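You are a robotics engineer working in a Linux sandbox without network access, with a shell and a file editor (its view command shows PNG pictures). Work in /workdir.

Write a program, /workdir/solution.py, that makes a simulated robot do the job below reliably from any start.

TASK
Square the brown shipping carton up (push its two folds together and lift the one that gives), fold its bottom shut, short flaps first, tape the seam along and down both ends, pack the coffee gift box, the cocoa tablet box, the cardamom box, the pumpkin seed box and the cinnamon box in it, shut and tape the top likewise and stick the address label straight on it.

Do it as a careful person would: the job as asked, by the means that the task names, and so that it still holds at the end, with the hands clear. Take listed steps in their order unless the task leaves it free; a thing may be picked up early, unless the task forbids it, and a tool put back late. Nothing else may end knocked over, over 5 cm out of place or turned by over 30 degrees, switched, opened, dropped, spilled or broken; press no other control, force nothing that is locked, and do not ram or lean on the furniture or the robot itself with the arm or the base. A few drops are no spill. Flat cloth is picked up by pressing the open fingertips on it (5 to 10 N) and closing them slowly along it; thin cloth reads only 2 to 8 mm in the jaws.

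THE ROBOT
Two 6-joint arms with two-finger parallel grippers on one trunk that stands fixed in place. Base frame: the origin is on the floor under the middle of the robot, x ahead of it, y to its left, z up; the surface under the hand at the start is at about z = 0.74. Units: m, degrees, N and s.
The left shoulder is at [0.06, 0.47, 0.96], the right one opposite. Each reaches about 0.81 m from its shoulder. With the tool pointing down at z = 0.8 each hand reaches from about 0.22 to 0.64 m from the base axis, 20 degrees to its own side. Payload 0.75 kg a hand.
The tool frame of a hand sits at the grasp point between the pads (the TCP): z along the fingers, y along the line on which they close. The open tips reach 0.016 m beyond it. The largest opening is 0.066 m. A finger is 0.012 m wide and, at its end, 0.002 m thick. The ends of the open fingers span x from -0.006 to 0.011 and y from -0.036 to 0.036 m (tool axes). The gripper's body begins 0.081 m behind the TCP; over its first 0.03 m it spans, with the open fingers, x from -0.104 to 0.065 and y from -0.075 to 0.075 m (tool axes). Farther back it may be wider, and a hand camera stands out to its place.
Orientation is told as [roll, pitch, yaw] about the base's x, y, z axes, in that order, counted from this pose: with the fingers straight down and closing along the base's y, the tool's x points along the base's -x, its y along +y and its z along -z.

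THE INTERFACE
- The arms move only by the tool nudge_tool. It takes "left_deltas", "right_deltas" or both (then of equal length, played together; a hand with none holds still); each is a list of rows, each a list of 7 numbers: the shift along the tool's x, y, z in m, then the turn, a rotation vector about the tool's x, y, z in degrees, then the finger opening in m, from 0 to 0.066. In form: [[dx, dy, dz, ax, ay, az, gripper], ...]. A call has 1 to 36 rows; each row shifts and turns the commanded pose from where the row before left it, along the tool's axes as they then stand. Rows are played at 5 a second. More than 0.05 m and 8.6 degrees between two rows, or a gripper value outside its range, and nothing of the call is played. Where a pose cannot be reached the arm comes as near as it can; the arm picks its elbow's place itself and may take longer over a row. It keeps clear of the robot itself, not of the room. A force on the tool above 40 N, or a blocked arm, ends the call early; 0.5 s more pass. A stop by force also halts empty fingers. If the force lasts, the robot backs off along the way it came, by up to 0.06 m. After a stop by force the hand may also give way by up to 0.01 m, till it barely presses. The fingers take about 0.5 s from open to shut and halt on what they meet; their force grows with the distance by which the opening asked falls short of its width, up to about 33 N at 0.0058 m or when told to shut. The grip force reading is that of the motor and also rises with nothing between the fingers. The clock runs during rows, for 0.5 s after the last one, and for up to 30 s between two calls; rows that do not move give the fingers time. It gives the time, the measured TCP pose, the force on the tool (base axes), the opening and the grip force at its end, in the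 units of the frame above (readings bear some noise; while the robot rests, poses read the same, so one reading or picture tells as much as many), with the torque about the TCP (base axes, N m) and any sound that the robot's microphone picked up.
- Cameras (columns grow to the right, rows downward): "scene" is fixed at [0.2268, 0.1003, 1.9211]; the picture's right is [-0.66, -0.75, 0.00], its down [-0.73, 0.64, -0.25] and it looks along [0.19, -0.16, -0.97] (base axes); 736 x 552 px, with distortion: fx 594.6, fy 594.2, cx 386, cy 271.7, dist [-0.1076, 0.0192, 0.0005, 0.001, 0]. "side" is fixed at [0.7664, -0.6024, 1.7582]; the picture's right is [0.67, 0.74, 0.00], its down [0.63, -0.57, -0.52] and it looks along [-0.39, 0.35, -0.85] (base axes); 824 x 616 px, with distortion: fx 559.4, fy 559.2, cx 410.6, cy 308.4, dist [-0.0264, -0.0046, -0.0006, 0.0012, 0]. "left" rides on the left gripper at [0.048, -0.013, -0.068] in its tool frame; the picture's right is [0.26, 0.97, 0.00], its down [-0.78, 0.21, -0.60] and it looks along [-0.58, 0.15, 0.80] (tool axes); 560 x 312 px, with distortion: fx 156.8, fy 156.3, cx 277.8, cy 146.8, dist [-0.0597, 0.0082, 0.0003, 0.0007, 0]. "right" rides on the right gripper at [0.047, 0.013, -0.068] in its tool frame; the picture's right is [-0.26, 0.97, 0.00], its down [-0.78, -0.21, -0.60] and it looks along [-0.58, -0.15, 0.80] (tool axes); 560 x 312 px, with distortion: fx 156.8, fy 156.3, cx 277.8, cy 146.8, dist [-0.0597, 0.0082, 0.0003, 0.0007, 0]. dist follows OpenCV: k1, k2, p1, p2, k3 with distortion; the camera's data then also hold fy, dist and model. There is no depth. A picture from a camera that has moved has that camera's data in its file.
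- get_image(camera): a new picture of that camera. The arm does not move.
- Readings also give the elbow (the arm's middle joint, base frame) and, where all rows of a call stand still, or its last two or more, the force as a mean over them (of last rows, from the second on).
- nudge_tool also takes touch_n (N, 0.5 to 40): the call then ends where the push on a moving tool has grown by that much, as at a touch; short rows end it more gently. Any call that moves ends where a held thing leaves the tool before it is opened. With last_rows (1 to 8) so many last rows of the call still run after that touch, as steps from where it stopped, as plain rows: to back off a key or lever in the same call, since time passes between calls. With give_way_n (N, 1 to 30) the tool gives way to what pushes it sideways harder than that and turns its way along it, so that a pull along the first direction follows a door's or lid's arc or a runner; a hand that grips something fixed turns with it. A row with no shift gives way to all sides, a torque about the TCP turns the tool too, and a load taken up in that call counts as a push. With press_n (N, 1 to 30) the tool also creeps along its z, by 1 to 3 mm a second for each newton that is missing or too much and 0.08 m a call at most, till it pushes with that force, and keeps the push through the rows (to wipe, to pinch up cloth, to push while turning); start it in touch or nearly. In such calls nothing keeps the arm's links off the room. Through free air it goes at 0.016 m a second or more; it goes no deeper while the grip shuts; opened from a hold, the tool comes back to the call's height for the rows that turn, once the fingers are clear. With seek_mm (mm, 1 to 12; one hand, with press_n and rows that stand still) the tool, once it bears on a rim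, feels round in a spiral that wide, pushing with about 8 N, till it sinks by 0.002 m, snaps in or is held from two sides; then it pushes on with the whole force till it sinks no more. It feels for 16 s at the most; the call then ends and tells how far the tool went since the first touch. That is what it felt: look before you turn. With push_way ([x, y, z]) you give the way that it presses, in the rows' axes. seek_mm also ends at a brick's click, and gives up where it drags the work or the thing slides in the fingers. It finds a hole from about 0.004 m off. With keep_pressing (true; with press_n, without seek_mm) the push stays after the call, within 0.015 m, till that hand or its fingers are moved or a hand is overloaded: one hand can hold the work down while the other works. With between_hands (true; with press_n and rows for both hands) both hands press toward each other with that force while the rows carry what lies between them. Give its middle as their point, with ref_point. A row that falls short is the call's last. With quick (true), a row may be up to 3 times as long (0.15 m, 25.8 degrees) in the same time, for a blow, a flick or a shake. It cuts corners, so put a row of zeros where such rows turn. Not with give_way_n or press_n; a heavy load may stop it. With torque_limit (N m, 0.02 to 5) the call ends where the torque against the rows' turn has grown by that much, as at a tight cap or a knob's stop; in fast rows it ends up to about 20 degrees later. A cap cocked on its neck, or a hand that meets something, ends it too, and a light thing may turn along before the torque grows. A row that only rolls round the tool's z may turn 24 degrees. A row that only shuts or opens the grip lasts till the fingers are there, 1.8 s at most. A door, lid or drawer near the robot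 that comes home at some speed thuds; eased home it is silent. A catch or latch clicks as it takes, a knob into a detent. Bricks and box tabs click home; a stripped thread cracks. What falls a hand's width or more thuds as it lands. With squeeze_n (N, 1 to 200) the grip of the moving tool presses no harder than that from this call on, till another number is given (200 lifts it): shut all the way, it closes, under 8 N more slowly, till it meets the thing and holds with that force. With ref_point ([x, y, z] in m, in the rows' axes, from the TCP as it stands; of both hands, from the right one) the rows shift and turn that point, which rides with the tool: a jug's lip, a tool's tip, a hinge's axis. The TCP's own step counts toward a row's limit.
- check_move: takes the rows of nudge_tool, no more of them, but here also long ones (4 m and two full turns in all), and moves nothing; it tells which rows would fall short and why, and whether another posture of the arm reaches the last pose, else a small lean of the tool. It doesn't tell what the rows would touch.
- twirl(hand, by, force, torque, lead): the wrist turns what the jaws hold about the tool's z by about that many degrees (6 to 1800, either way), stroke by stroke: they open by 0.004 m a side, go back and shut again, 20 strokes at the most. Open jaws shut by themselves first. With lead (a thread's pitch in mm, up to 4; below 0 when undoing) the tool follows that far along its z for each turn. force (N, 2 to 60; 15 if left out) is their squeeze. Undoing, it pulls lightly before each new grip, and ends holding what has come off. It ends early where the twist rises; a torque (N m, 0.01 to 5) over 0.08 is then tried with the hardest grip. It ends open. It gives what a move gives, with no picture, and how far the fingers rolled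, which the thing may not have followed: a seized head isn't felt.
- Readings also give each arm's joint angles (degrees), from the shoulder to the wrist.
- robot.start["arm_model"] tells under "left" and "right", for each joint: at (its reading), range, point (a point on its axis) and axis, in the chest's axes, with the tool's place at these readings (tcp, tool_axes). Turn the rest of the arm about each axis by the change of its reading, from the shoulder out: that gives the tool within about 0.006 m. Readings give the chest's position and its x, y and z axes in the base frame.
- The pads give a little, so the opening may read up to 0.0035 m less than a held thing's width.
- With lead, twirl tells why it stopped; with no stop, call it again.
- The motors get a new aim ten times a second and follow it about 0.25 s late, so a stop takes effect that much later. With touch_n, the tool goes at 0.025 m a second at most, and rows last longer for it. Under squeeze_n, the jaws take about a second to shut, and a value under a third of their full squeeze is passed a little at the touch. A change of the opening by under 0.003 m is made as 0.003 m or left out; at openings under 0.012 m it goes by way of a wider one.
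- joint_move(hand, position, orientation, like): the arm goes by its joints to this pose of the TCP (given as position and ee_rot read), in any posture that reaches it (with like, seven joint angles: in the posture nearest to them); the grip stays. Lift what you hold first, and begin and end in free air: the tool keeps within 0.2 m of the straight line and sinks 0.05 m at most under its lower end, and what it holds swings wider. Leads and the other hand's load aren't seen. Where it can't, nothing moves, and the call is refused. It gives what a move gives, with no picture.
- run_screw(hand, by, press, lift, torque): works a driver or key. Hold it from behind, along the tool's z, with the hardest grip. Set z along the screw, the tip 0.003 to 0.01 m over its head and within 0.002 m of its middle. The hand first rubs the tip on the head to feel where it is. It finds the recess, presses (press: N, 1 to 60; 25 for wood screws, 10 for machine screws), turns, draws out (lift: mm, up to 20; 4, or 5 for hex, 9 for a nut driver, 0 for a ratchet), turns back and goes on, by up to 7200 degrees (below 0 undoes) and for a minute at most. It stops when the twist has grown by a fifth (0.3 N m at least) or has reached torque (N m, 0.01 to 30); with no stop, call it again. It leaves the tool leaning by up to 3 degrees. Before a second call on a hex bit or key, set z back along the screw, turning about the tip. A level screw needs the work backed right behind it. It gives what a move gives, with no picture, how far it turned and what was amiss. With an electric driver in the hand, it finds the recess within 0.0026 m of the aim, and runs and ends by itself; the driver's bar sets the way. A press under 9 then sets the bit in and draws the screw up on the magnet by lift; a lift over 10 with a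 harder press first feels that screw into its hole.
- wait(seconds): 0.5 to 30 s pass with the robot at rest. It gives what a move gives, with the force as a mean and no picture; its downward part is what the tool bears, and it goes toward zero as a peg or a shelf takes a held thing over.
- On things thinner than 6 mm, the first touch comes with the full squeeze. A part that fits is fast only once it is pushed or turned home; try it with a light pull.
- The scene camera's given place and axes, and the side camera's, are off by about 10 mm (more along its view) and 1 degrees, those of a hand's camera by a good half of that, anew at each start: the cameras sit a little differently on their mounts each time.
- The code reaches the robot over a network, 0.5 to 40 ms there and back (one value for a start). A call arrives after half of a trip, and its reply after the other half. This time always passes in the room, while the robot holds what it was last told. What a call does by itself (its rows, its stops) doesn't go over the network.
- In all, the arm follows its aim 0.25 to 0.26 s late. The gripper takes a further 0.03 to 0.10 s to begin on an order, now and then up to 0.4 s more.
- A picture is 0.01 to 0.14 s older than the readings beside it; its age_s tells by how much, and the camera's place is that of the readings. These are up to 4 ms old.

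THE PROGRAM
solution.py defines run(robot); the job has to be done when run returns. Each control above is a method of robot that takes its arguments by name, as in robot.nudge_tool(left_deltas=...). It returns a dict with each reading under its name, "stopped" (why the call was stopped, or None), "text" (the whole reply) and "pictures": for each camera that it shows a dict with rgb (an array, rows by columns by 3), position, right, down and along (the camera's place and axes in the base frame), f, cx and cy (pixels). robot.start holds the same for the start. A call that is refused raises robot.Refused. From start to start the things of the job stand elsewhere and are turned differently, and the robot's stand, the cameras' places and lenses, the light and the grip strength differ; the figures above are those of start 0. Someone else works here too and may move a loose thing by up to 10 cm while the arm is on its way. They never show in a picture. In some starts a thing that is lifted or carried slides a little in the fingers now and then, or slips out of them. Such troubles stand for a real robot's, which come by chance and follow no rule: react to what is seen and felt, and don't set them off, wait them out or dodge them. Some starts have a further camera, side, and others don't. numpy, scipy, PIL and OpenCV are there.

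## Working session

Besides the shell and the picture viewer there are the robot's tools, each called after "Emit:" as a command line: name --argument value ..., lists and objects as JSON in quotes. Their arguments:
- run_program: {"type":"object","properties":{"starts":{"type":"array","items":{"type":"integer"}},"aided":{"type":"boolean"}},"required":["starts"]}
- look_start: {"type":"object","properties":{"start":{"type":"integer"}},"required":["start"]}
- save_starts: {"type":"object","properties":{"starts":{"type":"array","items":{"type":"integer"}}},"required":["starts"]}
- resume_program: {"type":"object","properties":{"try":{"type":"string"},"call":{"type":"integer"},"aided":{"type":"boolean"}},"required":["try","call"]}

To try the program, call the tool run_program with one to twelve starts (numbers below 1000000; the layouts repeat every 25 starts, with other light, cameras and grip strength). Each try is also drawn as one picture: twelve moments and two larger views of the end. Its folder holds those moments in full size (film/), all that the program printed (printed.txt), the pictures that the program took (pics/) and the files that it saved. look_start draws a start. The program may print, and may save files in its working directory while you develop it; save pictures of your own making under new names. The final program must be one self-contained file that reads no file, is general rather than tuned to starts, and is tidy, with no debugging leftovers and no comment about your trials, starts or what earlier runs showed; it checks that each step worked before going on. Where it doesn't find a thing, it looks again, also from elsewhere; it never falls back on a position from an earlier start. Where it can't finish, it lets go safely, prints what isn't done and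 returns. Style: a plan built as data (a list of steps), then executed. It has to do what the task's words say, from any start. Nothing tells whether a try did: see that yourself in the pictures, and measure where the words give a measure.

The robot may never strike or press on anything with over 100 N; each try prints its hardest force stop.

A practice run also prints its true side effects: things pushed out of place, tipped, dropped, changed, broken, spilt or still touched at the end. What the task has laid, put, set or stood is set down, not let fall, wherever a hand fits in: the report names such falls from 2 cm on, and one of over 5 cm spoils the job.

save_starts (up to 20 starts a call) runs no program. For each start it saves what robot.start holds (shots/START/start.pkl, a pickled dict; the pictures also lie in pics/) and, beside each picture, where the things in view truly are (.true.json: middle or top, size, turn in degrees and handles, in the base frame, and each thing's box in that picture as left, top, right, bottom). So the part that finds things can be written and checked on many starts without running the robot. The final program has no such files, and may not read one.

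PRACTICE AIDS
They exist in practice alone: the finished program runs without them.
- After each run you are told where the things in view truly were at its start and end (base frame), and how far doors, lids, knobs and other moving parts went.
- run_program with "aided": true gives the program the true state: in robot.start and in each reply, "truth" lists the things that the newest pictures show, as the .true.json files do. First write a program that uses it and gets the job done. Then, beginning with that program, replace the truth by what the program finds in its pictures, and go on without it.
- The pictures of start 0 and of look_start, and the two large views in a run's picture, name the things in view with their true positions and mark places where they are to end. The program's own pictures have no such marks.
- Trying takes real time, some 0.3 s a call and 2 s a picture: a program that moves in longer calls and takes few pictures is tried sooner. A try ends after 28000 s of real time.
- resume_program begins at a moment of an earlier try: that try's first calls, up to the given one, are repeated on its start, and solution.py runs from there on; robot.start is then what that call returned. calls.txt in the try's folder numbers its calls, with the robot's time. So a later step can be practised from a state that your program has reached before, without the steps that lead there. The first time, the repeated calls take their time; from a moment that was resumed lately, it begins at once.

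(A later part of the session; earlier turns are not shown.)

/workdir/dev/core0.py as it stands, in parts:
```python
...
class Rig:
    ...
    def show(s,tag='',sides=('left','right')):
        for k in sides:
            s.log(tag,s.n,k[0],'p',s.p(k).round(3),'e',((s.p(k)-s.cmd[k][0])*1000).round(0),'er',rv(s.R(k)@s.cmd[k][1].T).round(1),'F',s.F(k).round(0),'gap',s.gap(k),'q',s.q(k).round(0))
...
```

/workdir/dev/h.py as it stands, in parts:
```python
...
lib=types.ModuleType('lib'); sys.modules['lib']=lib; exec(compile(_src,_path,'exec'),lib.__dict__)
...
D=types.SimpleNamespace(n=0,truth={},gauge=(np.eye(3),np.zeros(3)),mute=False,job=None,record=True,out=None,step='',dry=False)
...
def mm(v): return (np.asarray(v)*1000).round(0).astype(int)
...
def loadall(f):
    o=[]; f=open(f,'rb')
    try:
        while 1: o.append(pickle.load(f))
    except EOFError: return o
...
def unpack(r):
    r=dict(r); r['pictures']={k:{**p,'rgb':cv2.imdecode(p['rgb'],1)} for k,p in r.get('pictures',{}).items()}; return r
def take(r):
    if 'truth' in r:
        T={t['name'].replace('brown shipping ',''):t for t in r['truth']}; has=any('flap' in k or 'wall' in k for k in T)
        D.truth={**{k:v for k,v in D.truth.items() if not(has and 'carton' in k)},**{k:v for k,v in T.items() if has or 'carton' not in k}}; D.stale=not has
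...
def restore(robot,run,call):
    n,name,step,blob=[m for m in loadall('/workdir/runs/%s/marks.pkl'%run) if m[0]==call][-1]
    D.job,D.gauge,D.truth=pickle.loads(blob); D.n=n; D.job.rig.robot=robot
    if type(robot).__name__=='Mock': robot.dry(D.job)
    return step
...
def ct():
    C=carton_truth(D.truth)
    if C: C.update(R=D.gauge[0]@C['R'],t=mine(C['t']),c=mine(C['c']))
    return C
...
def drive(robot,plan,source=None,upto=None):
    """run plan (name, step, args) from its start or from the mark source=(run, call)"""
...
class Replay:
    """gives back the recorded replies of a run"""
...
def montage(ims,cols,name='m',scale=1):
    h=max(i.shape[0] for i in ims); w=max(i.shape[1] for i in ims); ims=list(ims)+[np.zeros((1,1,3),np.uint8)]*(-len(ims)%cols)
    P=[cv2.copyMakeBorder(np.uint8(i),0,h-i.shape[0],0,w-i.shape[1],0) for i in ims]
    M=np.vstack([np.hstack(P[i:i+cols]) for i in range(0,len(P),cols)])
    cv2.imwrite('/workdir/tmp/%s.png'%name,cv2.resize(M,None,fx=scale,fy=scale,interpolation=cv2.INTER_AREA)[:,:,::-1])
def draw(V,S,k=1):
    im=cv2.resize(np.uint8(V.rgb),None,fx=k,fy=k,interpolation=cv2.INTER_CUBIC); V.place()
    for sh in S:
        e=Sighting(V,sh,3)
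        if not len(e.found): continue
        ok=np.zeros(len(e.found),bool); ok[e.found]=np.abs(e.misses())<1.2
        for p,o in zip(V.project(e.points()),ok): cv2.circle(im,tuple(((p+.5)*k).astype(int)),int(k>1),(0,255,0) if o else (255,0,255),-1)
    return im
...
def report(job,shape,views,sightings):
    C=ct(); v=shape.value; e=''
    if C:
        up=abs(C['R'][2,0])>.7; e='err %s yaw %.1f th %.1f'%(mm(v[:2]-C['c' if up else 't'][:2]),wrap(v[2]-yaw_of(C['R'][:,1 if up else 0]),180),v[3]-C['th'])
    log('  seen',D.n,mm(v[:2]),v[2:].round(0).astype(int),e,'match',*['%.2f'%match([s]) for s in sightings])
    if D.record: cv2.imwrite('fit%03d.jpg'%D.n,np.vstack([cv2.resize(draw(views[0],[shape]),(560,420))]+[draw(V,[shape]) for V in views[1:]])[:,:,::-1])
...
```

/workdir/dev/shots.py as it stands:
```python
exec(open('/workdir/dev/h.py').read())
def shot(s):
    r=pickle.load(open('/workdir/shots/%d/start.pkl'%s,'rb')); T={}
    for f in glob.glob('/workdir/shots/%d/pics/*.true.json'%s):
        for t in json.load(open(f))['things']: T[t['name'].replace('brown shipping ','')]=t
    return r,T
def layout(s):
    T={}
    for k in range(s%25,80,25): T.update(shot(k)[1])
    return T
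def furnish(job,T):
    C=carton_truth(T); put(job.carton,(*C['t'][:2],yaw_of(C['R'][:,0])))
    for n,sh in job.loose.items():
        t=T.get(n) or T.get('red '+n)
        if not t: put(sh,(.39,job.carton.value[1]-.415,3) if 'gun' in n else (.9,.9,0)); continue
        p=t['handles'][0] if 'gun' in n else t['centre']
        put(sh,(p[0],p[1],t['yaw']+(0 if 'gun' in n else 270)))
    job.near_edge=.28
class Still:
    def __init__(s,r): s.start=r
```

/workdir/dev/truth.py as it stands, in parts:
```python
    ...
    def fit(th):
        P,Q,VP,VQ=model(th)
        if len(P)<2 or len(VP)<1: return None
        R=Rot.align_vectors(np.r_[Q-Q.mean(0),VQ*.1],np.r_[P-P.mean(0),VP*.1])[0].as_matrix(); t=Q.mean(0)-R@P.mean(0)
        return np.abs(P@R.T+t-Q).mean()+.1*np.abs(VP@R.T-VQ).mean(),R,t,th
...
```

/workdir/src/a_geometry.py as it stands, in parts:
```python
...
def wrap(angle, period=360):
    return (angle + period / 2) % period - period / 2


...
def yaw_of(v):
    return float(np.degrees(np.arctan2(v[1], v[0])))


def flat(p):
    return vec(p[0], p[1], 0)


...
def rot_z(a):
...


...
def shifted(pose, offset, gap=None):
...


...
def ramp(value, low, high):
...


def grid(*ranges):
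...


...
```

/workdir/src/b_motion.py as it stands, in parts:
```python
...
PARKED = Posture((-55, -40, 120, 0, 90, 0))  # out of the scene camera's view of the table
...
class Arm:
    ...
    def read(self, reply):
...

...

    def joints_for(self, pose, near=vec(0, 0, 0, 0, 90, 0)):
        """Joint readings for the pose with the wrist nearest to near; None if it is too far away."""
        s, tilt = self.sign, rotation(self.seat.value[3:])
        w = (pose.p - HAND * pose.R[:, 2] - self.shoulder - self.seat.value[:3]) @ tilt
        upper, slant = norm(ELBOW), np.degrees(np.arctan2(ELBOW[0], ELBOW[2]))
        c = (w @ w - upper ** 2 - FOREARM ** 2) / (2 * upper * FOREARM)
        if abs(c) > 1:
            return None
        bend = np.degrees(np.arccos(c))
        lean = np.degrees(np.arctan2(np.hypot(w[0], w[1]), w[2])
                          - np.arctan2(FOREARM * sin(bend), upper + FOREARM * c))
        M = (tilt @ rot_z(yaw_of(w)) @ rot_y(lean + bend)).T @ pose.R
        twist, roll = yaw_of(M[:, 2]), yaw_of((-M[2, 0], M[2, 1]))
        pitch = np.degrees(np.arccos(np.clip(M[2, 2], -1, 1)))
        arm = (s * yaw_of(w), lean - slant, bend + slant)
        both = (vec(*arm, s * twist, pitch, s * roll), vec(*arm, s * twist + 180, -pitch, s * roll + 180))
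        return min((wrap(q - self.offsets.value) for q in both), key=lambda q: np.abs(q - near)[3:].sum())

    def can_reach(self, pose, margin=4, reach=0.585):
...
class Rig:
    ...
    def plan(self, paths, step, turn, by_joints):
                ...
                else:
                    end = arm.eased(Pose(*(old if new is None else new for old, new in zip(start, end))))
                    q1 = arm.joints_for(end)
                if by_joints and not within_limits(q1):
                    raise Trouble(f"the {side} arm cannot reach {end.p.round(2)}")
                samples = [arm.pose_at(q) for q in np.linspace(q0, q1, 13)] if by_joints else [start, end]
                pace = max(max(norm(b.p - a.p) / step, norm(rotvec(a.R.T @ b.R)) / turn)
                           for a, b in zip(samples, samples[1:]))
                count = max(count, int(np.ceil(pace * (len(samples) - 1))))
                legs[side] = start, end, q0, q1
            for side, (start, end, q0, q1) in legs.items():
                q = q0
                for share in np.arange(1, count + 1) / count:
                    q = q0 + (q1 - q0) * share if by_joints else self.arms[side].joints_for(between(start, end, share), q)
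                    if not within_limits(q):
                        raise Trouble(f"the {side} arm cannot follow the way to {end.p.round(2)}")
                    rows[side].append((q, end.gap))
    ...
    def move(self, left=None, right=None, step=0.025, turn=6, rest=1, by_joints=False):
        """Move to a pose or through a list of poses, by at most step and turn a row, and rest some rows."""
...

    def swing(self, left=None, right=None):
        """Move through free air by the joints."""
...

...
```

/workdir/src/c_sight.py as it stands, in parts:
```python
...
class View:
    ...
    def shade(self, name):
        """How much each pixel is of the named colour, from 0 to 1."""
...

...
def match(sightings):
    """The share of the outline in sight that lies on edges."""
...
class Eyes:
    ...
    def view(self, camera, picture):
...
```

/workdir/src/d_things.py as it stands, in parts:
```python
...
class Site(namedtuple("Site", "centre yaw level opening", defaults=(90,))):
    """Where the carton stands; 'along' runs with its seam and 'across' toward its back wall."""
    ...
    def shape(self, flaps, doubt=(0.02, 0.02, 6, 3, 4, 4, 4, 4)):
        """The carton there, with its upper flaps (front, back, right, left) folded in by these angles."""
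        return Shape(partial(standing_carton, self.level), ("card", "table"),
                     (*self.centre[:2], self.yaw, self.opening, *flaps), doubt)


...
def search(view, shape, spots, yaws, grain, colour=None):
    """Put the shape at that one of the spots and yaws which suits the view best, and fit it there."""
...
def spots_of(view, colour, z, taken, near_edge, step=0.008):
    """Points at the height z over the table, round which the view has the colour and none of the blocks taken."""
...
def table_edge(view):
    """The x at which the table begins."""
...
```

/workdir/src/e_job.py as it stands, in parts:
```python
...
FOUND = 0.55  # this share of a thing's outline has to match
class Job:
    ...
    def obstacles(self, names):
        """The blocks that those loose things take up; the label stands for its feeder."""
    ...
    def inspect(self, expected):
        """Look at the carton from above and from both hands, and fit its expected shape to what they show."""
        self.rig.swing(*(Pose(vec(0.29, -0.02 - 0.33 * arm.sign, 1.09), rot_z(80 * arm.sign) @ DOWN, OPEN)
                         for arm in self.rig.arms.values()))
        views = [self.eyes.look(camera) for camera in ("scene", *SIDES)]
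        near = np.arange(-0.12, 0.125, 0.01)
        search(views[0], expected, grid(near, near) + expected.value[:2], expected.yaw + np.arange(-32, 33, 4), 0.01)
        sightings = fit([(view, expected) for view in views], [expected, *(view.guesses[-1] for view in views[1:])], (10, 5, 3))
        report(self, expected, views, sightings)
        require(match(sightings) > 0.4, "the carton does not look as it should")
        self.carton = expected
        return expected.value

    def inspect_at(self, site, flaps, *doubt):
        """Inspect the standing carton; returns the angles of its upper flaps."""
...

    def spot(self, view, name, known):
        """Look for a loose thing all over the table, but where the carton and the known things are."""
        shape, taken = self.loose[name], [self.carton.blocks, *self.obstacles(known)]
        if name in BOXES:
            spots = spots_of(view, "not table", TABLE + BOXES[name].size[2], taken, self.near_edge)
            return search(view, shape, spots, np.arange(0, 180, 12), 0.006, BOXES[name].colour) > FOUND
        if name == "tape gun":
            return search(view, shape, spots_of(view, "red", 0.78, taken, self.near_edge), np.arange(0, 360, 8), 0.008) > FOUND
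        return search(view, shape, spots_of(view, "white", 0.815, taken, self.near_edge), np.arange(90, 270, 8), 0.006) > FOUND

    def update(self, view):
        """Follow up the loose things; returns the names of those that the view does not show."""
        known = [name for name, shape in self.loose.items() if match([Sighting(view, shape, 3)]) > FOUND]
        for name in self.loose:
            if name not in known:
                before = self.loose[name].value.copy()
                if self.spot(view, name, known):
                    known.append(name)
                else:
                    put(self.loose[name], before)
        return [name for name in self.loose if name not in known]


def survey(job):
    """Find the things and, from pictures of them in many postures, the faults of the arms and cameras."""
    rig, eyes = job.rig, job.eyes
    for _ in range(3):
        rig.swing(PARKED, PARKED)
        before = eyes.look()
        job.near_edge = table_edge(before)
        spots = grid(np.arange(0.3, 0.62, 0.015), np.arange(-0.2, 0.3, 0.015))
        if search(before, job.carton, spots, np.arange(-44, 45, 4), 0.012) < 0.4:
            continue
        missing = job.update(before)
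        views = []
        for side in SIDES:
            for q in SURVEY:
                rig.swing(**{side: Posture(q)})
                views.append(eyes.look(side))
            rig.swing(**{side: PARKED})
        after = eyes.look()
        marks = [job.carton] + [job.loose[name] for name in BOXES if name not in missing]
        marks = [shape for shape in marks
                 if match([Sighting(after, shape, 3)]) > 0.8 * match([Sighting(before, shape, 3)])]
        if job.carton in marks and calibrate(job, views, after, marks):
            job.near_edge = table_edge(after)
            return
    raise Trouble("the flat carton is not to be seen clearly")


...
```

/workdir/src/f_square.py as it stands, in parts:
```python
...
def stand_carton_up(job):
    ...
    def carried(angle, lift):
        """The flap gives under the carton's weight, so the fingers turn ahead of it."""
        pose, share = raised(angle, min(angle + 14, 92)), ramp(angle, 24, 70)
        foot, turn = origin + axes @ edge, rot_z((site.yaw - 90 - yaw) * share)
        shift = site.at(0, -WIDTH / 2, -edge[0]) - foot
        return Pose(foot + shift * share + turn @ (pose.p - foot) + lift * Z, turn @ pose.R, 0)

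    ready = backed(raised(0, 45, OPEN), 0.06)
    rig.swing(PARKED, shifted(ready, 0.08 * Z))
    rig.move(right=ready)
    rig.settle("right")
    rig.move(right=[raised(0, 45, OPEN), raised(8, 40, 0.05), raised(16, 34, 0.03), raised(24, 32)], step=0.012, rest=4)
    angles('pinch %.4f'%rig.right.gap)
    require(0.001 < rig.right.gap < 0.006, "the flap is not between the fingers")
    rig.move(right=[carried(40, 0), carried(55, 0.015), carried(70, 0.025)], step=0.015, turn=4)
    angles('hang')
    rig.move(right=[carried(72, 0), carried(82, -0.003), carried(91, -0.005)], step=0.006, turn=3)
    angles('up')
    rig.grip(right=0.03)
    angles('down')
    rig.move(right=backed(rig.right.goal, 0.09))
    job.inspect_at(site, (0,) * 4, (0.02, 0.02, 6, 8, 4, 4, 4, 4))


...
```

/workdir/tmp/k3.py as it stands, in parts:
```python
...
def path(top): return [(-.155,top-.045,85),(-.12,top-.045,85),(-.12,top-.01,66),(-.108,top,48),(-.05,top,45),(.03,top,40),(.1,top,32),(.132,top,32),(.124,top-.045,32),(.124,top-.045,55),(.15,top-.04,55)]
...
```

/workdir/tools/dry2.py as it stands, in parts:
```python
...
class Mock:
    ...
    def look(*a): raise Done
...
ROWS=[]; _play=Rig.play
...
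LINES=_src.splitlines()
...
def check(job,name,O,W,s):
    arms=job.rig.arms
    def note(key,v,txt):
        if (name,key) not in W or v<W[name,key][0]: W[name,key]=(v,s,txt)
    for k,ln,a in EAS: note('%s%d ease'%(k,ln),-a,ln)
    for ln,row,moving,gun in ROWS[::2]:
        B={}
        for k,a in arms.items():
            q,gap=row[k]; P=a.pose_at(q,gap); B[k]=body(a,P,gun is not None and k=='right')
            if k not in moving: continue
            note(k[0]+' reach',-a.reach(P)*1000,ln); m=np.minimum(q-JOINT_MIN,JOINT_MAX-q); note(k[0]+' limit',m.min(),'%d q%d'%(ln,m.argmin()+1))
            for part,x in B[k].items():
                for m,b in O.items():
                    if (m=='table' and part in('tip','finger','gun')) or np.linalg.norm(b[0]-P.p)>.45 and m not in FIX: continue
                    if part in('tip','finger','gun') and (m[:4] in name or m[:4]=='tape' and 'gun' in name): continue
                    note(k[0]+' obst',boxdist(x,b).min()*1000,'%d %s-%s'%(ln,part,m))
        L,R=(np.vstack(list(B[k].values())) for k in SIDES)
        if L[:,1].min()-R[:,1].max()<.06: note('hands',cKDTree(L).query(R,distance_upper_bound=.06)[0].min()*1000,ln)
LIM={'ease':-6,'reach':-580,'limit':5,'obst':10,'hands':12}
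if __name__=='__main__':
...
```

```bash
cd /workdir; cat > tools/log.sh <<'E'
#!/bin/bash
for d in ${@:-$(ls -d /workdir/runs/*/ | sort -V | tail -1)}; do [ -d "$d" ] || d=$(ls -d /workdir/runs/$d*); for e in $d; do echo "== $(basename $e)"; cat $e/log.txt | grep -E "${G:-.}" | grep -vE "${V:-^MARK}" | sed 's/np.float64//g; s/  */ /g; s/\[ /[/g; s/ tilt=0//; s/(the readings.*//' | cut -c1-${W:-170}; done; done
E
tools/log.sh
```

```text
== 063_start3
 gauge [2 11] 0.45 edge 0.264 tape [-15 19] 0.1 addr [-12 8] -0.4 coff [0 0] -0.3 card [0 0] -0.2 pump [19 566] -86.4 cinn [-5 6] -1.0 coco [-1 0] 0.1
 left [1.1 0.5 0.3 -3.7 -2.4 -2.6] [-5 8 4] [0.4 -0.1] [1 4 1]
 right [0.3 0.2 -0.3 0.7 -2.9 0.7] [-5 3 -2] [0.5 0.3] [-4 -2 6]
done 8s 31 STALE th=2 o [471 26 742] yaw=0.4 lag [-2 -2 4] [-1 0 0]
push 36 th=2 o [474 25 743] yaw=-0.0 lag [13 16 3] [1 -16 -2]
lift 37 th=16 o [476 24 743] yaw=-0.1 tilt=1 lag [16 24 2] [3 -21 -8]
top 38 th=89 o [482 -37 771] yaw=0.4 tilt=14 lag [19 23 -4] [11 -30 3]
back 39 th=37 o [470 19 742] yaw=0.3 lag [1 -5 1] [-1 1 -1]
 seen 44 [469 19] [0 25] err [-1 0] yaw 0.0 th -0.1 match 0.91 0.75 0.91
done 1s 44 th=25 o [470 19 742] yaw=0.3 lag [1 -2 -4] [0 0 0]
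pinch 0.0024 49 th=20 o [494 29 794] yaw=0.4 tilt=24 bb=-7 lag [0 -2 1] [-3 0 0]
REACH 50
hang 50 th=22 o [430 20 823] yaw=6.4 tilt=37 bb=-9 lag [0 -2 1] [53 28 -64]
up 51 th=29 c [544 -62 870] yaw=92.3 tilt=43 bb=-4 lag [-1 -2 1] [74 7 15]
down 52 th=30 o [499 9 832] yaw=6.0 tilt=43 bb=-4 lag [-1 -2 1] [75 7 15]
REACH 54
 seen 58 [495 -118] [96 22 0 0 0 0] err [28 -68] yaw 77.5 th 0.7 match 0.28 0.00 0.00
TROUBLE 58 stand the carton does not look as it should
at 58 th=21 o [466 -50 742] yaw=18.6 bb=-4 lag [-76 305 3] [154 243 48]
```

```bash
cd /workdir; python - <<'E'
exec(open('/workdir/dev/h.py').read())
for n,k,r in loadall('runs/063_start3/replies.pkl'):
    if r and n in (47,48,49,50,51): print(n,k,r['right_joint angles'],r['text'][:330] if n==50 else '')
E
cat > tmp/q.py <<'E'
import sys; sys.argv=sys.argv[:1]+sys.argv[1:]; __name__='x'
exec(open('/workdir/tools/dry2.py').read())
s=int(sys.argv[1]); M=Mock(shot(s)[0]); D.job=M.job=job=Job(M); furnish(job,layout(s)); job.rig.swing(PARKED,PARKED)
for name,step,*args in PLAN[1:]:
    del ROWS[:]
    try: step(job,*args)
    except Trouble as e: print(e)
    if name==sys.argv[2]: break
ev=int(sys.argv[4]) if len(sys.argv)>4 else 3
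for ln,row,mv,_ in ROWS[::ev]:
    if sys.argv[3] in mv and (len(sys.argv)<6 or int(sys.argv[5])<=ln<=int(sys.argv[6])): print(ln,row[sys.argv[3]][0].round(0).astype(int),end='; ')
E
python tmp/q.py 3 stand right 4
```

```text
47 nudge_tool [57.3, 17.2, 0.0, 132.6, -148.6, 28.1, 96.6] 
48 nudge_tool [57.5, 16.7, 0.0, 132.6, -148.3, 27.5, 96.8] 
49 nudge_tool [51.9, 20.0, 0.0, 118.5, -145.5, 27.3, 81.7] 
50 nudge_tool [47.9, 8.4, 0.0, 118.2, -56.6, 3.0, -4.9] time_s: 124.3
left_position: [0.1646, 0.6183, 1.0851]
left_ee_rot: [0.2, -9.9, 55.2]
left_contact_force: [2.3, 2.7, 1.9]
left_ft_torque: [-0.07, 0.03, 0.03]
left_finger_gap: 0.066
left_grip_force: 0.1
left_joint angles: [-54.5, -40.1, 0.0, 119.7, -0.3, 90.5, 0.7]
left_elbow: [-0.0259, 0.3499, 1.2281]
right_position: [0.4019, -0.
51 nudge_tool [37.2, 18.7, 0.0, 92.9, 24.4, 23.3, -86.0] 
1020 [ 29 -17 105  -6  91 -46]; 1020 [ 36 -13 111 -31  73 -21]; 1020 [ 43  -8 117 -56  55   4]; 1020 [ 50  -3 123 -81  37  29]; 1020 [  57    2  129 -106   19   55]; 1021 [  59    7  131 -125   17   75]; 1021 [  59   17  133 -147   26   98]; 1023 [  57   25  126 -151   26  101]; 1023 [  56   26  122 -149   27   96]; 1023 [  55   23  122 -146   29   88]; 1023 [  53   20  119 -145   26   83]; 1026 [  52   18  119 -143   20   82]; 1026 [ 49  11 114   1   6 -58]; 1026 [ 45   8 104  24  32 -77]; 1026 [ 43  14  89  28  57 -75]; 1028 [ 42  17  84  30  62 -74]; 1028 [ 41  20  82  31  63 -75]; 1028 [ 40  26  74  31  69 -74]; 1028 [ 38  32  65  31  74 -72]; 1028 [ 37  37  58  31  76 -72]; 1030 [ 37  39  54  31  77 -72]; 1030 [ 37  39  54  31  77 -72]; 1032 [ 32  31  54  32  83 -72]; 885 [ 31  22  63  26  85 -69]; 885 [ 30  11  74  19  88 -64]; 885 [ 29  -1  86  11  91 -59]; 885 [ 28 -13  98   4  94 -55]; 885 [ 28 -19 104   0  95 -52]; 
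```

```bash
cd /workdir; python - <<'E'
p='src/b_motion.py'; s=open(p).read()
s=s.replace('''    def joints_for(self, pose, near=vec(0, 0, 0, 0, 90, 0)):
        """Joint readings for the pose with the wrist nearest to near; None if it is too far away."""''','''    def joints_for(self, pose, near=None):
        """Joint readings for the pose, with the wrist nearest to near or least twisted; None if it is too far away."""''')
s=s.replace('''        return min((wrap(q - self.offsets.value) for q in both), key=lambda q: np.abs(q - near)[3:].sum())''','''        return min((wrap(q - self.offsets.value) for q in both),
                   key=lambda q: abs(q[3]) + 10 * max(-35 - q[4], 0) if near is None else np.abs(q - near)[3:].sum())''')
s=s.replace('''                count = max(count, int(np.ceil(pace * (len(samples) - 1))))''','''                count = max(count, int(np.ceil(max(pace * (len(samples) - 1), by_joints and np.abs(q1 - q0).max() / 12))))''')
open(p,'w').write(s)
p='src/f_square.py'; s=open(p).read()
s=s.replace("[carried(40, 0), carried(55, 0.015), carried(70, 0.025)], step=0.015, turn=4)","[carried(55, 0.02), carried(70, 0.025)], step=0.015, turn=4, by_joints=True)")
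open(p,'w').write(s)
p='tools/dry2.py'; s=open(p).read()
s=s.replace("    for ln,row,moving,gun in ROWS[::2]:","""    for (ln,a,mv,_),(l2,b,_,_) in zip(ROWS,ROWS[1:]):
        for k in mv: note(k[0]+' speed',-np.abs(a[k][0]-b[k][0]).max(),l2); note('%s%d q5'%(k[0],ln),abs(a[k][0][4]) if 'swing' not in LINES[ln-1] and 'joints' not in LINES[ln-1] else 99,ln)
    for ln,row,moving,gun in ROWS[::2]:""")
s=s.replace("LIM={'ease':-6,","LIM={'speed':-14,'q5':12,'ease':-10,")
open(p,'w').write(s)
E
python tools/dry2.py stand; cat > tmp/u.py <<'E'
exec(open('/workdir/dev/h.py').read())
R=Replay('063_start3'); D.job=job=Job(R); job.rig.swing(PARKED,PARKED); V=job.eyes.look(); job.near_edge=table_edge(V)
search(V,job.carton,grid(np.arange(0.3, 0.62, 0.015), np.arange(-0.2, 0.3, 0.015)), np.arange(-44, 45, 4), 0.012)
_s=lib.search
def s2(view,shape,*a):
    m=_s(view,shape,*a); print([n for n in job.loose if job.loose[n] is shape],len(a[0]),mm(shape.value[:2]),round(m,2)); return m
lib.search=s2
print(job.update(V))
E
python tmp/u.py
```

```text
stand    r1029 ease   -19 start 11 1029 | rig.move(right=[carried(72, 0), carried(82, -0.003), carried(91, -0.00
stand    r speed    -19 start  4 1022 | rig.move(right=ready)
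stand    r1022 q5     9 start  2 1022 | rig.move(right=ready)
stand    r obst       6 start 13 1022 rail-plate | rig.move(right=ready)
['tape gun'] 521 [ 377 -374] 0.87
['address label'] 470 [567 280] 0.96
['coffee gift box'] 1289 [318 230] 0.89
['cardamom box'] 1114 [393 417] 0.64
['pumpkin seed box'] 1071 [ 572 -507] 0.43
['cinnamon box'] 1072 [ 569 -505] 0.82
['cocoa tablet box'] 1073 [467 273] 0.88
['pumpkin seed box']
```

```bash
cd /workdir; python - <<'E'
p='src/e_job.py'; s=open(p).read()
a=s.index("    def spot(self"); b=s.index("def survey(job)")
s=s[:a]+'''    def spot(self, view, name, known):
        """Look for a loose thing all over the table, but where the carton and the known things are; returns its match."""
        shape, taken = self.loose[name], [self.carton.blocks, *self.obstacles(known)]
        if name in BOXES:
            spots = spots_of(view, "not table", TABLE + BOXES[name].size[2], taken, self.near_edge)
            return search(view, shape, spots, np.arange(0, 180, 12), 0.006, BOXES[name].colour)
        if name == "tape gun":
            return search(view, shape, spots_of(view, "red", 0.78, taken, self.near_edge), np.arange(0, 360, 8), 0.008)
        return search(view, shape, spots_of(view, "white", 0.815, taken, self.near_edge), np.arange(90, 270, 8), 0.006)

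    def update(self, view):
        """Follow up the loose things, the clearest first; returns the names of those that the view does not show."""
        before = {name: shape.value.copy() for name, shape in self.loose.items()}
        known = [name for name, shape in self.loose.items() if match(fit([(view, shape)], [shape], (5, 3))) > FOUND]
        for least in (0.8, 0.65, FOUND):
            for name in self.loose:
                if name not in known and self.spot(view, name, known) > least:
                    known.append(name)
        for name, shape in self.loose.items():
            put(shape, shape.value if name in known else before[name])
        return [name for name in self.loose if name not in known]


'''+s[b:]
s=s.replace('''        marks = [job.carton] + [job.loose[name] for name in BOXES if name not in missing]
''','''        marks = [job.carton] + [shape for name, shape in job.loose.items() if name not in missing]
''')
s=s.replace('''            job.near_edge = table_edge(after)
''','''            job.near_edge = table_edge(after)
            job.update(after)
''')
open(p,'w').write(s)
p='src/f_square.py'; s=open(p).read()
s=s.replace('''    rig.swing(PARKED, shifted(ready, 0.08 * Z))
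    rig.move(right=ready)
''','''    rig.swing(right=[shifted(ready, 0.08 * Z), ready])
''')
open(p,'w').write(s)
E
python tmp/sv.py 063_start3; cat > solution.py <<'E'
exec(open('/workdir/dev/h.py').read())
def run(robot):
    drive(robot,PLAN,('063_start3',44))
E
```

```text
063_start3 9s [0.97 0.74 0.72 0.94 0.77 0.92 0.97 0.83 0.98 0.91 0.95 0.88 0.94 0.97]
   [] [0.89 0.96 0.89 0.64 0.85 0.86 0.88]
  gauge [ 1 10] 0.44 edge 0.262 tape [4 3] 0.7 addr [-1 -1] 0.1 coff [-1 -1] 0.3 card [-1 -1] -1.5 pump [-2  5] -0.0 cinn [-3  5] 0.2 coco [-1  0] -0.3
   left [ 1.   0.1  0.4 -3.6 -2.3 -2.8] [-6  7  4] [0.5 0. ] [0 4 1]
   right [ 0.2  0.3 -0.2  0.7 -2.9  0.7] [-6  4 -2] [0.5 0.2] [-4 -2  6]
```

Emit:
resume_program --try "063_start3" --call 44 --aided true

```text
start 3: the program ran to its end; ended at 135 s after 12 calls; force stops 0; side effects: none; picture: runs/064_start3/film.png
truly, at the start (base frame, m): coffee gift box middle [0.33, 0.209, 0.76], turned 105.0 degrees; brown shipping carton inside top [0.425, 0.015, 0.828], turned -90.0 degrees; cocoa tablet box middle [0.479, 0.252, 0.758], turned -159.0 degrees; cardamom box middle [0.404, 0.396, 0.755], turned 61.0 degrees; pumpkin seed box middle [0.425, -0.576, 0.756], turned 176.0 degrees; cinnamon box middle [0.587, -0.537, 0.754], turned 99.0 degrees; address label middle [0.58, 0.26, 0.815], turned -90.0 degrees; brown shipping carton back bottom flap middle [0.376, -0.155, 0.752], turned to 0.0 degrees (shut 90.0, open 0.0); brown shipping carton left bottom flap middle [0.38, 0.05, 0.749], turned to 0.0 degrees (shut 90.0, open 0.0); brown shipping carton right bottom flap middle [0.38, -0.19, 0.745], turned to -0.0 degrees (shut 90.0, open 0.0); brown shipping carton front bottom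 flap middle [0.376, 0.015, 0.742], turned to 0.0 degrees (shut 90.0, open 0.0); brown shipping carton left wall middle [0.47, 0.05, 0.749], turned to 2.0 degrees (shut 90.0, open 0.0); brown shipping carton back wall middle [0.47, -0.155, 0.752], turned to 178.0 degrees (shut 90.0, open 0.0); brown shipping carton right wall middle [0.47, -0.19, 0.745], turned to 2.0 degrees (shut 90.0, open 0.0); brown shipping carton left top flap middle [0.56, 0.05, 0.749], turned to 0.0 degrees (shut 90.0, open 0.0); brown shipping carton back top flap middle [0.564, -0.155, 0.752], turned to 0.0 degrees (shut 90.0, open 0.0)
truly, at the end (base frame, m): brown shipping carton middle [0.256, -0.069, 0.876], turned -76.0 degrees; coffee gift box middle [0.33, 0.209, 0.76], turned 105.0 degrees; brown shipping carton inside top [0.341, -0.049, 0.921], turned -76.0 degrees; cocoa tablet box middle [0.479, 0.252, 0.758], turned -159.0 degrees; cardamom box middle [0.404, 0.396, 0.755], turned 61.0 degrees; pumpkin seed box middle [0.425, -0.576, 0.756], turned 176.0 degrees; cinnamon box middle [0.587, -0.537, 0.754], turned 99.0 degrees; address label middle [0.58, 0.26, 0.815], turned -90.0 degrees; brown shipping carton right bottom flap middle [0.347, -0.245, 0.966], turned to -0.5 degrees (shut 90.0, open 0.0); brown shipping carton back bottom flap middle [0.385, -0.184, 0.97], turned to -0.6 degrees (shut 90.0, open 0.0); brown shipping carton right wall middle [0.348, -0.245, 0.876], turned to 33.3 degrees (shut 90.0, open 0.0); brown shipping carton back wall middle [0.384, -0.184, 0.876], turned to 146.7 degrees (shut 90.0, open 0.0); brown shipping carton front bottom flap middle [0.257, -0.069, 0.97], turned to 0.7 degrees (shut 90.0, open 0.0); brown shipping carton right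 top flap middle [0.347, -0.245, 0.787], turned to -1.2 degrees (shut 90.0, open 0.0); brown shipping carton left bottom flap middle [0.293, -0.009, 0.966], turned to 0.0 degrees (shut 90.0, open 0.0); brown shipping carton back top flap middle [0.383, -0.184, 0.783], turned to 1.5 degrees (shut 90.0, open 0.0)
truly, parts that move: brown shipping carton back bottom flap turns from 90 (shut) to 0 (open) degrees: 0 at the start, -7 to 8.8 on the way, -0.6 at the end; brown shipping carton left bottom flap turns from 90 (shut) to 0 (open) degrees: 0 at the start, 0 to 0 on the way, 0 at the end; brown shipping carton right bottom flap turns from 90 (shut) to 0 (open) degrees: -0 at the start, -5.8 to -0 on the way, -0.5 at the end; brown shipping carton front bottom flap turns from 90 (shut) to 0 (open) degrees: 0 at the start, 0 to 0.7 on the way, 0.7 at the end; brown shipping carton left wall turns from 90 (shut) to 0 (open) degrees: 2 at the start, 2 to 89.1 on the way, 33.3 at the end; brown shipping carton back wall turns from 90 (shut) to 0 (open) degrees: 178 at the start, 90.9 to 178 on the way, 146.7 at the end; brown shipping carton right wall turns from 90 (shut) to 0 (open) degrees: 2 at the start, 2 to 89.1 on the way, 33.3 at the end; brown shipping carton left top flap turns from 90 (shut) to 0 (open) degrees: 0 at the start, -0.3 to 0 on the way, -0.3 at the end
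```

```bash
cd /workdir; tools/log.sh
```

```text
== 064_start3
pinch 0.0024 48 th=20 o [493 29 794] yaw=0.4 tilt=24 bb=-7 lag [0 -1 -3] [-1 1 -3]
hang 49 th=37 c [306 -120 888] yaw=104.3 tilt=12 bb=-6 lag [0 -1 -3] [2 -3 -3]
up 50 th=32 c [363 -105 882] yaw=105.2 tilt=16 bb=9 rb=-6 bt=5 lag [-1 -1 -3] [3 -4 5]
down 51 th=33 c [351 -108 883] yaw=105.1 tilt=12 lag [-1 -1 -2] [3 -5 -2]
 seen 56 [326 -120] [103 36 -3 2 0 -2] err [4 -3] yaw -1.5 th 2.4 match 0.27 0.23 0.42
TROUBLE 56 stand the carton does not look as it should
at 56 th=33 c [323 -117 876] yaw=104.2 lag [-1 -1 -2] [3 -5 0]
```

```bash
cd /workdir; cat > tools/fit.py <<'E'
import sys,glob,cv2,numpy as np
ims=[]
for a in sys.argv[1:]:
    r,n=a.split(':'); im=cv2.imread(glob.glob('/workdir/runs/%s*/fit%03d.jpg'%(r,int(n)))[0]); ims.append(np.hstack([im[54:366,80:480],im[420:732,60:500],im[732:,60:500]]))
cv2.imwrite('/workdir/tmp/m.png',np.vstack(ims))
E
python tools/fit.py 063:44 064:56
```

```text
(no output)
```

View /workdir/tmp/m.png

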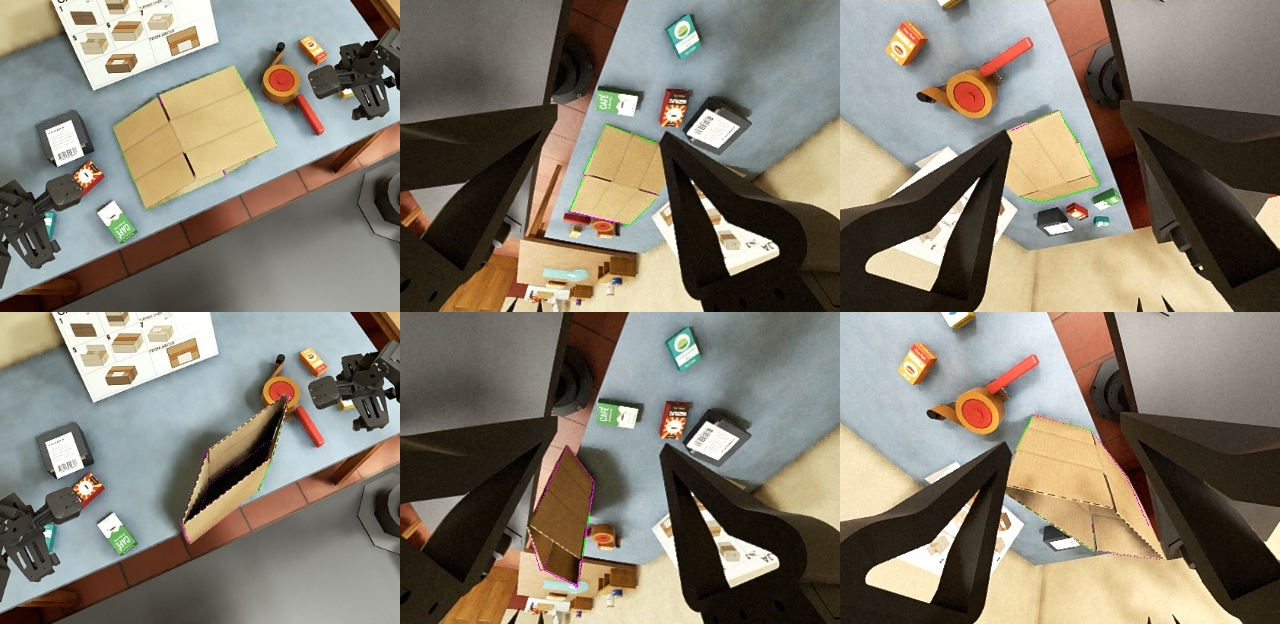

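```bash
cd /workdir; cat >> dev/h.py <<'E'
def views_at(run,call,count=3):
    """job and the last pictures up to that call, offline"""
    run=os.path.basename(glob.glob('/workdir/runs/%s*'%run)[0]); D.record=False; D.out=sys.stdout
    n0=max(m[0] for m in loadall('/workdir/runs/%s/marks.pkl'%run) if m[0]<call); restore(None,run,n0); job=D.job
    RR=[x for x in loadall('/workdir/runs/%s/replies.pkl'%run) if n0<x[0]<=call and x[2]]; want=[n for n,k,r in RR if k=='get_image'][-count:]; V=[]
    for n,k,r in RR:
        take(r)
        if 'left_position' in r:
            for a in job.rig.arms.values(): a.read(r)
        if n in want: (cam,p),=unpack(r)['pictures'].items(); V.append(job.eyes.view(cam,p))
    return job,V
def trueshape():
    C=ct(); up=C['R'][2,0]; e='b' if up<0 else 't'; yaw=yaw_of(C['R'][:,1]*(1 if up<0 else -1)); o='fbrl' if up<0 else 'fblr'
    return Site(flat(C['c']),yaw,ON_FLAPS if up<0 else ON_BOTTOM,C['th'] if up<0 else 180-C['th']),[C['fl'].get(w+e,0) for w in o]
E
cat > tmp/i.py <<'E'
exec(open('/workdir/dev/h.py').read())
job,V=views_at('064',56); site,fl=trueshape(); ims=[]
for col in (("card","table"),("card","not card")):
    S=site._replace(opening=25).shape(fl,(.02,.02,6,8,4,4,4,4)); S.colours=col
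    near=np.arange(-.12,.125,.01); search(V[0],S,grid(near,near)+S.value[:2]+.033,S.yaw+np.arange(-32,33,4),.01)
    si=fit([(v,S) for v in V],[S]+[v.guesses[-1] for v in V[1:]],(10,5,3)); report(job,S,V,si)
montage([draw(V[0],[S])[150:462,150:710]]+[draw(v,[S]) for v in V[1:]]+[np.dstack([v.shade('card')]*3)[150*(v is V[0]):,150*(v is V[0]):][:312,:560]*255 for v in V],3,scale=.8)
E
python tmp/i.py
```

```text
  seen 44 [355 -12] [65 29  1 -4  3  3] err [ 33 105] yaw -39.7 th -3.9 match 0.18 0.02 0.01
  seen 44 [ 324 -119] [104  35  -1   1   0   2] err [ 1 -2] yaw -0.4 th 2.0 match 0.68 0.55 0.78
```

View /workdir/tmp/m.png

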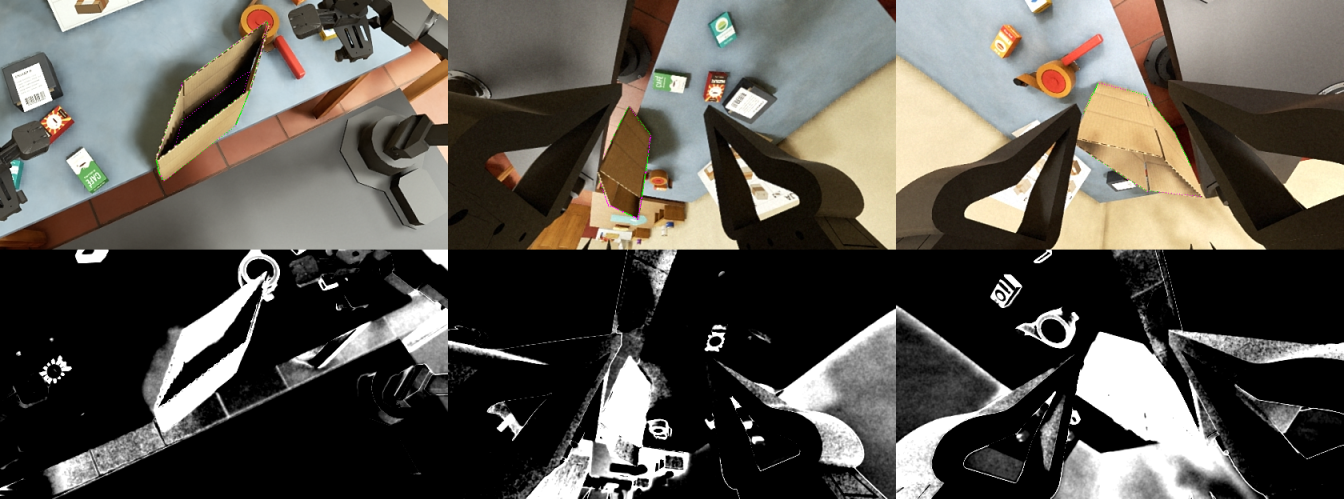

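```bash
cd /workdir; python - <<'E'
p='src/d_things.py'; s=open(p).read()
s=s.replace('partial(standing_carton, self.level), ("card", "table")','partial(standing_carton, self.level), ("card", "not card")')
open(p,'w').write(s)
p='src/e_job.py'; s=open(p).read()
s=s.replace("rot_z(80 * arm.sign)","rot_z(68 * arm.sign)")
open(p,'w').write(s)
p='src/f_square.py'; s=open(p).read()
s=s.replace("min(angle + 14, 92)","angle + 7")
s=s.replace('''[carried(55, 0.02), carried(70, 0.025)], step=0.015, turn=4, by_joints=True)''','''[carried(55, 0.02), carried(72, 0.04), carried(90, 0.04)], step=0.015, turn=4, rest=3, by_joints=True)''')
s=s.replace("rig.move(right=[carried(72, 0), carried(82, -0.003), carried(91, -0.005)], step=0.006, turn=3)","rig.move(right=carried(90, -0.003), step=0.006)")
s=s.replace("ramp(angle, 24, 70)","ramp(angle, 24, 80)")
s=s.replace("job.inspect_at(site, (0,) * 4, (0.02, 0.02, 6, 8,","job.inspect_at(site._replace(opening=28), (0,) * 4, (0.02, 0.02, 6, 8,")
open(p,'w').write(s)
E
python tools/dry2.py stand 0 4 7 11; cat > solution.py <<'E'
exec(open('/workdir/dev/h.py').read())
def run(robot):
    drive(robot,PLAN)
E
```

```text
stand    r1027 ease   -25 start 11 1027 | rig.move(right=[carried(55, 0.02), carried(72, 0.04), carried(90, 0.04
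stand    r1029 ease   -21 start 11 1029 | rig.move(right=carried(90, -0.003), step=0.006)
```

Emit:
run_program --starts '[4]' --aided true

```text
start 4: the program ran to its end; ended at 255 s after 115 calls; force stops 2, the hardest at 57 N; side effects: enc carton back bottom is still touched; enc carton front bottom is still touched; picture: runs/065_start4/film.png
truly, at the start (base frame, m): coffee gift box middle [0.336, 0.305, 0.76], turned -80.0 degrees; brown shipping carton inside top [0.326, 0.098, 0.828], turned -66.0 degrees; cocoa tablet box middle [0.325, 0.413, 0.758], turned -176.0 degrees; cardamom box middle [0.34, 0.523, 0.755], turned 69.0 degrees; pumpkin seed box middle [0.53, -0.422, 0.756], turned -112.0 degrees; cinnamon box middle [0.395, -0.424, 0.754], turned -87.0 degrees; address label middle [0.6, 0.354, 0.815], turned -110.0 degrees; brown shipping carton left top flap middle [0.435, 0.185, 0.749], turned to 0.0 degrees (shut 90.0, open 0.0); brown shipping carton left wall middle [0.353, 0.148, 0.749], turned to 2.0 degrees (shut 90.0, open 0.0); brown shipping carton front top flap middle [0.453, 0.154, 0.742], turned to 0.0 degrees (shut 90.0, open 0.0); brown shipping carton left bottom flap middle [0.271, 0.112, 0.749], turned to 0.0 degrees (shut 90.0, open 0.0); brown shipping carton back bottom flap middle [0.35, -0.077, 0.752], turned to 0.0 degrees (shut 90.0, open 0.0); brown shipping carton right bottom flap middle [0.367, -0.108, 0.745], turned to -0.0 degrees (shut 90.0, open 0.0); brown shipping carton front bottom flap middle [0.281, 0.078, 0.742], turned to 0.0 degrees (shut 90.0, open 0.0); brown shipping carton back wall middle [0.436, -0.039, 0.752], turned to 178.0 degrees (shut 90.0, open 0.0);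 label feeder middle [0.624, 0.345, 0.777], turned -110.0 degrees
truly, at the end (base frame, m): brown shipping carton middle [0.38, -0.117, 0.876], turned -24.0 degrees; coffee gift box middle [0.336, 0.305, 0.76], turned -80.0 degrees; brown shipping carton inside top [0.416, -0.038, 0.921], turned -24.0 degrees; cocoa tablet box middle [0.325, 0.413, 0.758], turned -176.0 degrees; cardamom box middle [0.34, 0.523, 0.755], turned 69.0 degrees; pumpkin seed box middle [0.53, -0.422, 0.756], turned -112.0 degrees; cinnamon box middle [0.395, -0.424, 0.754], turned -87.0 degrees; address label middle [0.6, 0.354, 0.815], turned -110.0 degrees; brown shipping carton back bottom flap middle [0.427, 0.005, 0.927], turned to 90.3 degrees (shut 90.0, open 0.0); brown shipping carton front bottom flap middle [0.398, -0.077, 0.927], turned to 90.3 degrees (shut 90.0, open 0.0); brown shipping carton left bottom flap middle [0.341, -0.003, 0.922], turned to 92.0 degrees (shut 90.0, open 0.0); brown shipping carton right bottom flap middle [0.484, -0.07, 0.921], turned to 92.2 degrees (shut 90.0, open 0.0); brown shipping carton back wall middle [0.445, 0.045, 0.876], turned to 87.9 degrees (shut 90.0, open 0.0); brown shipping carton left wall middle [0.301, 0.013, 0.876], turned to 92.1 degrees (shut 90.0, open 0.0); brown shipping carton back top flap middle [0.445, 0.044, 0.783], turned to 0.2 degrees (shut 90.0, open 0.0); brown shipping carton front top flap middle [0.382, -0.114, 0.783], turned to 3.8 degrees (shut 90.0, open 0.0)
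truly, parts that move: brown shipping carton left top flap turns from 90 (shut) to 0 (open) degrees: 0 at the start, -1.4 to 0 on the way, -1.3 at the end; brown shipping carton left wall turns from 90 (shut) to 0 (open) degrees: 2 at the start, 2 to 135 on the way, 92.1 at the end; brown shipping carton front top flap turns from 90 (shut) to 0 (open) degrees: 0 at the start, -0.2 to 5 on the way, 3.8 at the end; brown shipping carton left bottom flap turns from 90 (shut) to 0 (open) degrees: 0 at the start, -1.7 to 172 on the way, 92 at the end; brown shipping carton back bottom flap turns from 90 (shut) to 0 (open) degrees: 0 at the start, -6.6 to 90.3 on the way, 90.3 at the end; brown shipping carton right bottom flap turns from 90 (shut) to 0 (open) degrees: -0 at the start, -0.3 to 172 on the way, 92.2 at the end; brown shipping carton front bottom flap turns from 90 (shut) to 0 (open) degrees: 0 at the start, -0.9 to 90.3 on the way, 90.3 at the end; brown shipping carton back wall turns from 90 (shut) to 0 (open) degrees: 178 at the start, 45 to 178 on the way, 87.9 at the end
```

```bash
cd /workdir; tools/log.sh
```

```text
== 065_start4
 gauge [3 2] 0.42 edge 0.218 tape [5 0] 1.1 addr [-1 -1] 0.2 coff [-1 0] -0.3 card [0 -1] -0.5 pump [-1 2] -1.1 cinn [0 3] 0.3 coco [0 1] -0.5
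 left [1.1 -0.4 0.2 -4.8 0.3 2.3] [1 -4 -3] [0.4 0.4] [0 1 0]
 right [0.3 -0.1 0. -0.1 -1.7 0.6] [-1 1 0] [-0. 0.5] [-11 -9 10]
done 10s 31 STALE th=2 o [369 118 742] yaw=24.1 lag [-1 -1 5] [0 1 1]
STOP 37 stopped in row 18 (left hand): the force on the tool passed its limit at 57 N (the reading
push 37 th=2 o [368 121 743] yaw=24.2 lag [0 0 0] [0 -1 0]
STOP 38 stopped in row 22 (left hand): the force on the tool passed its limit at 40 N (the reading
lift 38 th=11 o [379 106 749] yaw=25.3 tilt=3 lag [-1 0 0] [-1 0 0]
top 39 th=93 o [458 1 778] yaw=23.9 tilt=17 lag [6 7 8] [22 -32 9]
back 40 th=28 o [421 76 742] yaw=23.5 lag [2 -2 4] [1 4 12]
 seen 47 [421 76] [23 28] err [0 0] yaw -0.2 th 0.3 match 0.74 0.71 0.78
done 1s 47 th=28 o [421 75 742] yaw=23.5 lag [-3 -1 5] [-3 -1 7]
pinch 0.0025 51 th=22 o [446 100 796] yaw=23.2 tilt=25 bb=-7 lag [-2 -1 6] [-3 -1 -1]
hang 52 th=44 c [405 -5 891] yaw=98.2 tilt=11 bb=-6 lag [-2 -1 6] [3 -4 2]
up 53 th=30 c [411 -3 876] yaw=100.3 lag [-2 -1 6] [3 0 23]
down 54 th=31 c [411 -3 876] yaw=100.3 lag [-2 -1 6] [4 -1 10]
 seen 59 [411 -3] [100 32 0 -3 0 -1] err [-1 0] yaw -0.2 th 1.0 match 0.67 0.78 0.61
done 1s 59 th=31 c [411 -3 876] yaw=100.4 lag [-2 -1 6] [1 -4 1]
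stage 65 th=89 c [410 -15 889] yaw=91.9 tilt=2 lag [0 1 4] [1 -2 -6]
stage 66 th=135 c [406 -18 888] yaw=89.3 tilt=3 lag [-4 -3 2] [2 -3 -6]
stage 67 th=91 c [410 -17 887] yaw=91.3 tilt=1 lag [2 1 -3] [-1 -2 -3]
 seen 74 [410 -15] [91 90 0 -5 0 1] err [-3 3] yaw -0.2 th -0.2 match 0.85 0.60 0.54
done 1s 74 th=90 c [413 -17 876] yaw=91.4 lag [1 1 1] [1 0 -2]
in 79 th=89 c [412 -16 876] yaw=91.8 lb=80 rb=82 lag [3 0 4] [4 -2 4]
out 81 th=89 c [411 -16 876] yaw=91.9 lb=39 rb=41 lag [3 0 -2] [2 -1 -4]
deep 86 th=88 c [410 -15 876] yaw=91.9 lb=172 rb=172 lag [-4 -9 -1] [-5 10 -3]
 seen 92 [410 -15] [92 88 -1 -4 92 94] err [0 0] yaw -0.2 th 0.3 match 0.85 0.75 0.70
done 1s 92 th=88 c [410 -15 876] yaw=91.9 lb=92 rb=92 lag [1 0 1] [1 1 -3]
 seen 105 [420 -30] [157 88 1 -4 89 92] err [-1 0] yaw -0.1 th -0.2 match 0.67 0.77 0.61
done 1s 105 th=88 c [421 -31 876] yaw=157.6 lb=92 rb=92 lag [-1 1 0] [0 0 -2]
long 110 th=88 c [421 -33 876] yaw=156.9 bb=86 fb=86 lb=92 rb=92 lag [7 0 13] [1 0 13]
tips [6 -6 3]
done 0s 115 th=92 c [416 -34 876] yaw=156.5 bb=90 fb=90 lb=92 rb=92 lag [6 -5 30] [0 0 0]
```

```bash
cd /workdir; cat > tools/rep.py <<'E'
exec(open('/workdir/dev/h.py').read())
run=glob.glob('runs/%s*'%sys.argv[1])[0]
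for n,k,r in loadall(run+'/replies.pkl'):
    if r and str(n) in sys.argv[2:] and 'left_position' in r: print(n,*[x for s in SIDES for x in(mm(r[s+'_position']),vec(*r[s+'_contact_force']).round(0),r[s+'_finger_gap'])],r['stopped'] or '')
E
python tools/rep.py 065 36 37 38 39; python tools/rep.py 063 35 36 37 38
```

```text
36 [309 217 790] [-4.  4.  3.] 0.04 [ 472 -158  792] [-1. -1. -4.] 0.04 
37 [306 233 759] [-6.  3.  0.] 0.04 [ 474 -160  758] [-2. -1. -0.] 0.04 stopped in row 18 (left hand): the force on the tool passed its limit at 57 N (the readings are from after the stop); the commanded pose is now the measured one
38 [317 218 759] [1. 1. 5.] 0.04 [ 487 -168  808] [7. 1. 2.] 0.04 stopped in row 22 (left hand): the force on the tool passed its limit at 40 N (the readings are from after the stop); the commanded pose is now the measured one
39 [399 114 830] [-18.  29.   8.] 0.0403 [ 509 -163  917] [ -8. -30.   0.] 0.0403 
35 [455 134 790] [ 2. -2.  4.] 0.0401 [ 454 -274  792] [2. 0. 4.] 0.0401 
36 [471 144 761] [ 6.  9. 13.] 0.0398 [ 456 -282  757] [-16. -18.  10.] 0.0401 
37 [474 143 761] [-14.  27.  14.] 0.0401 [ 457 -278  800] [ -2. -17.  -4.] 0.0401 
38 [479  84 818] [ 4. 19.  0.] 0.0401 [ 466 -222  910] [-16. -32.  12.] 0.0408 
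```

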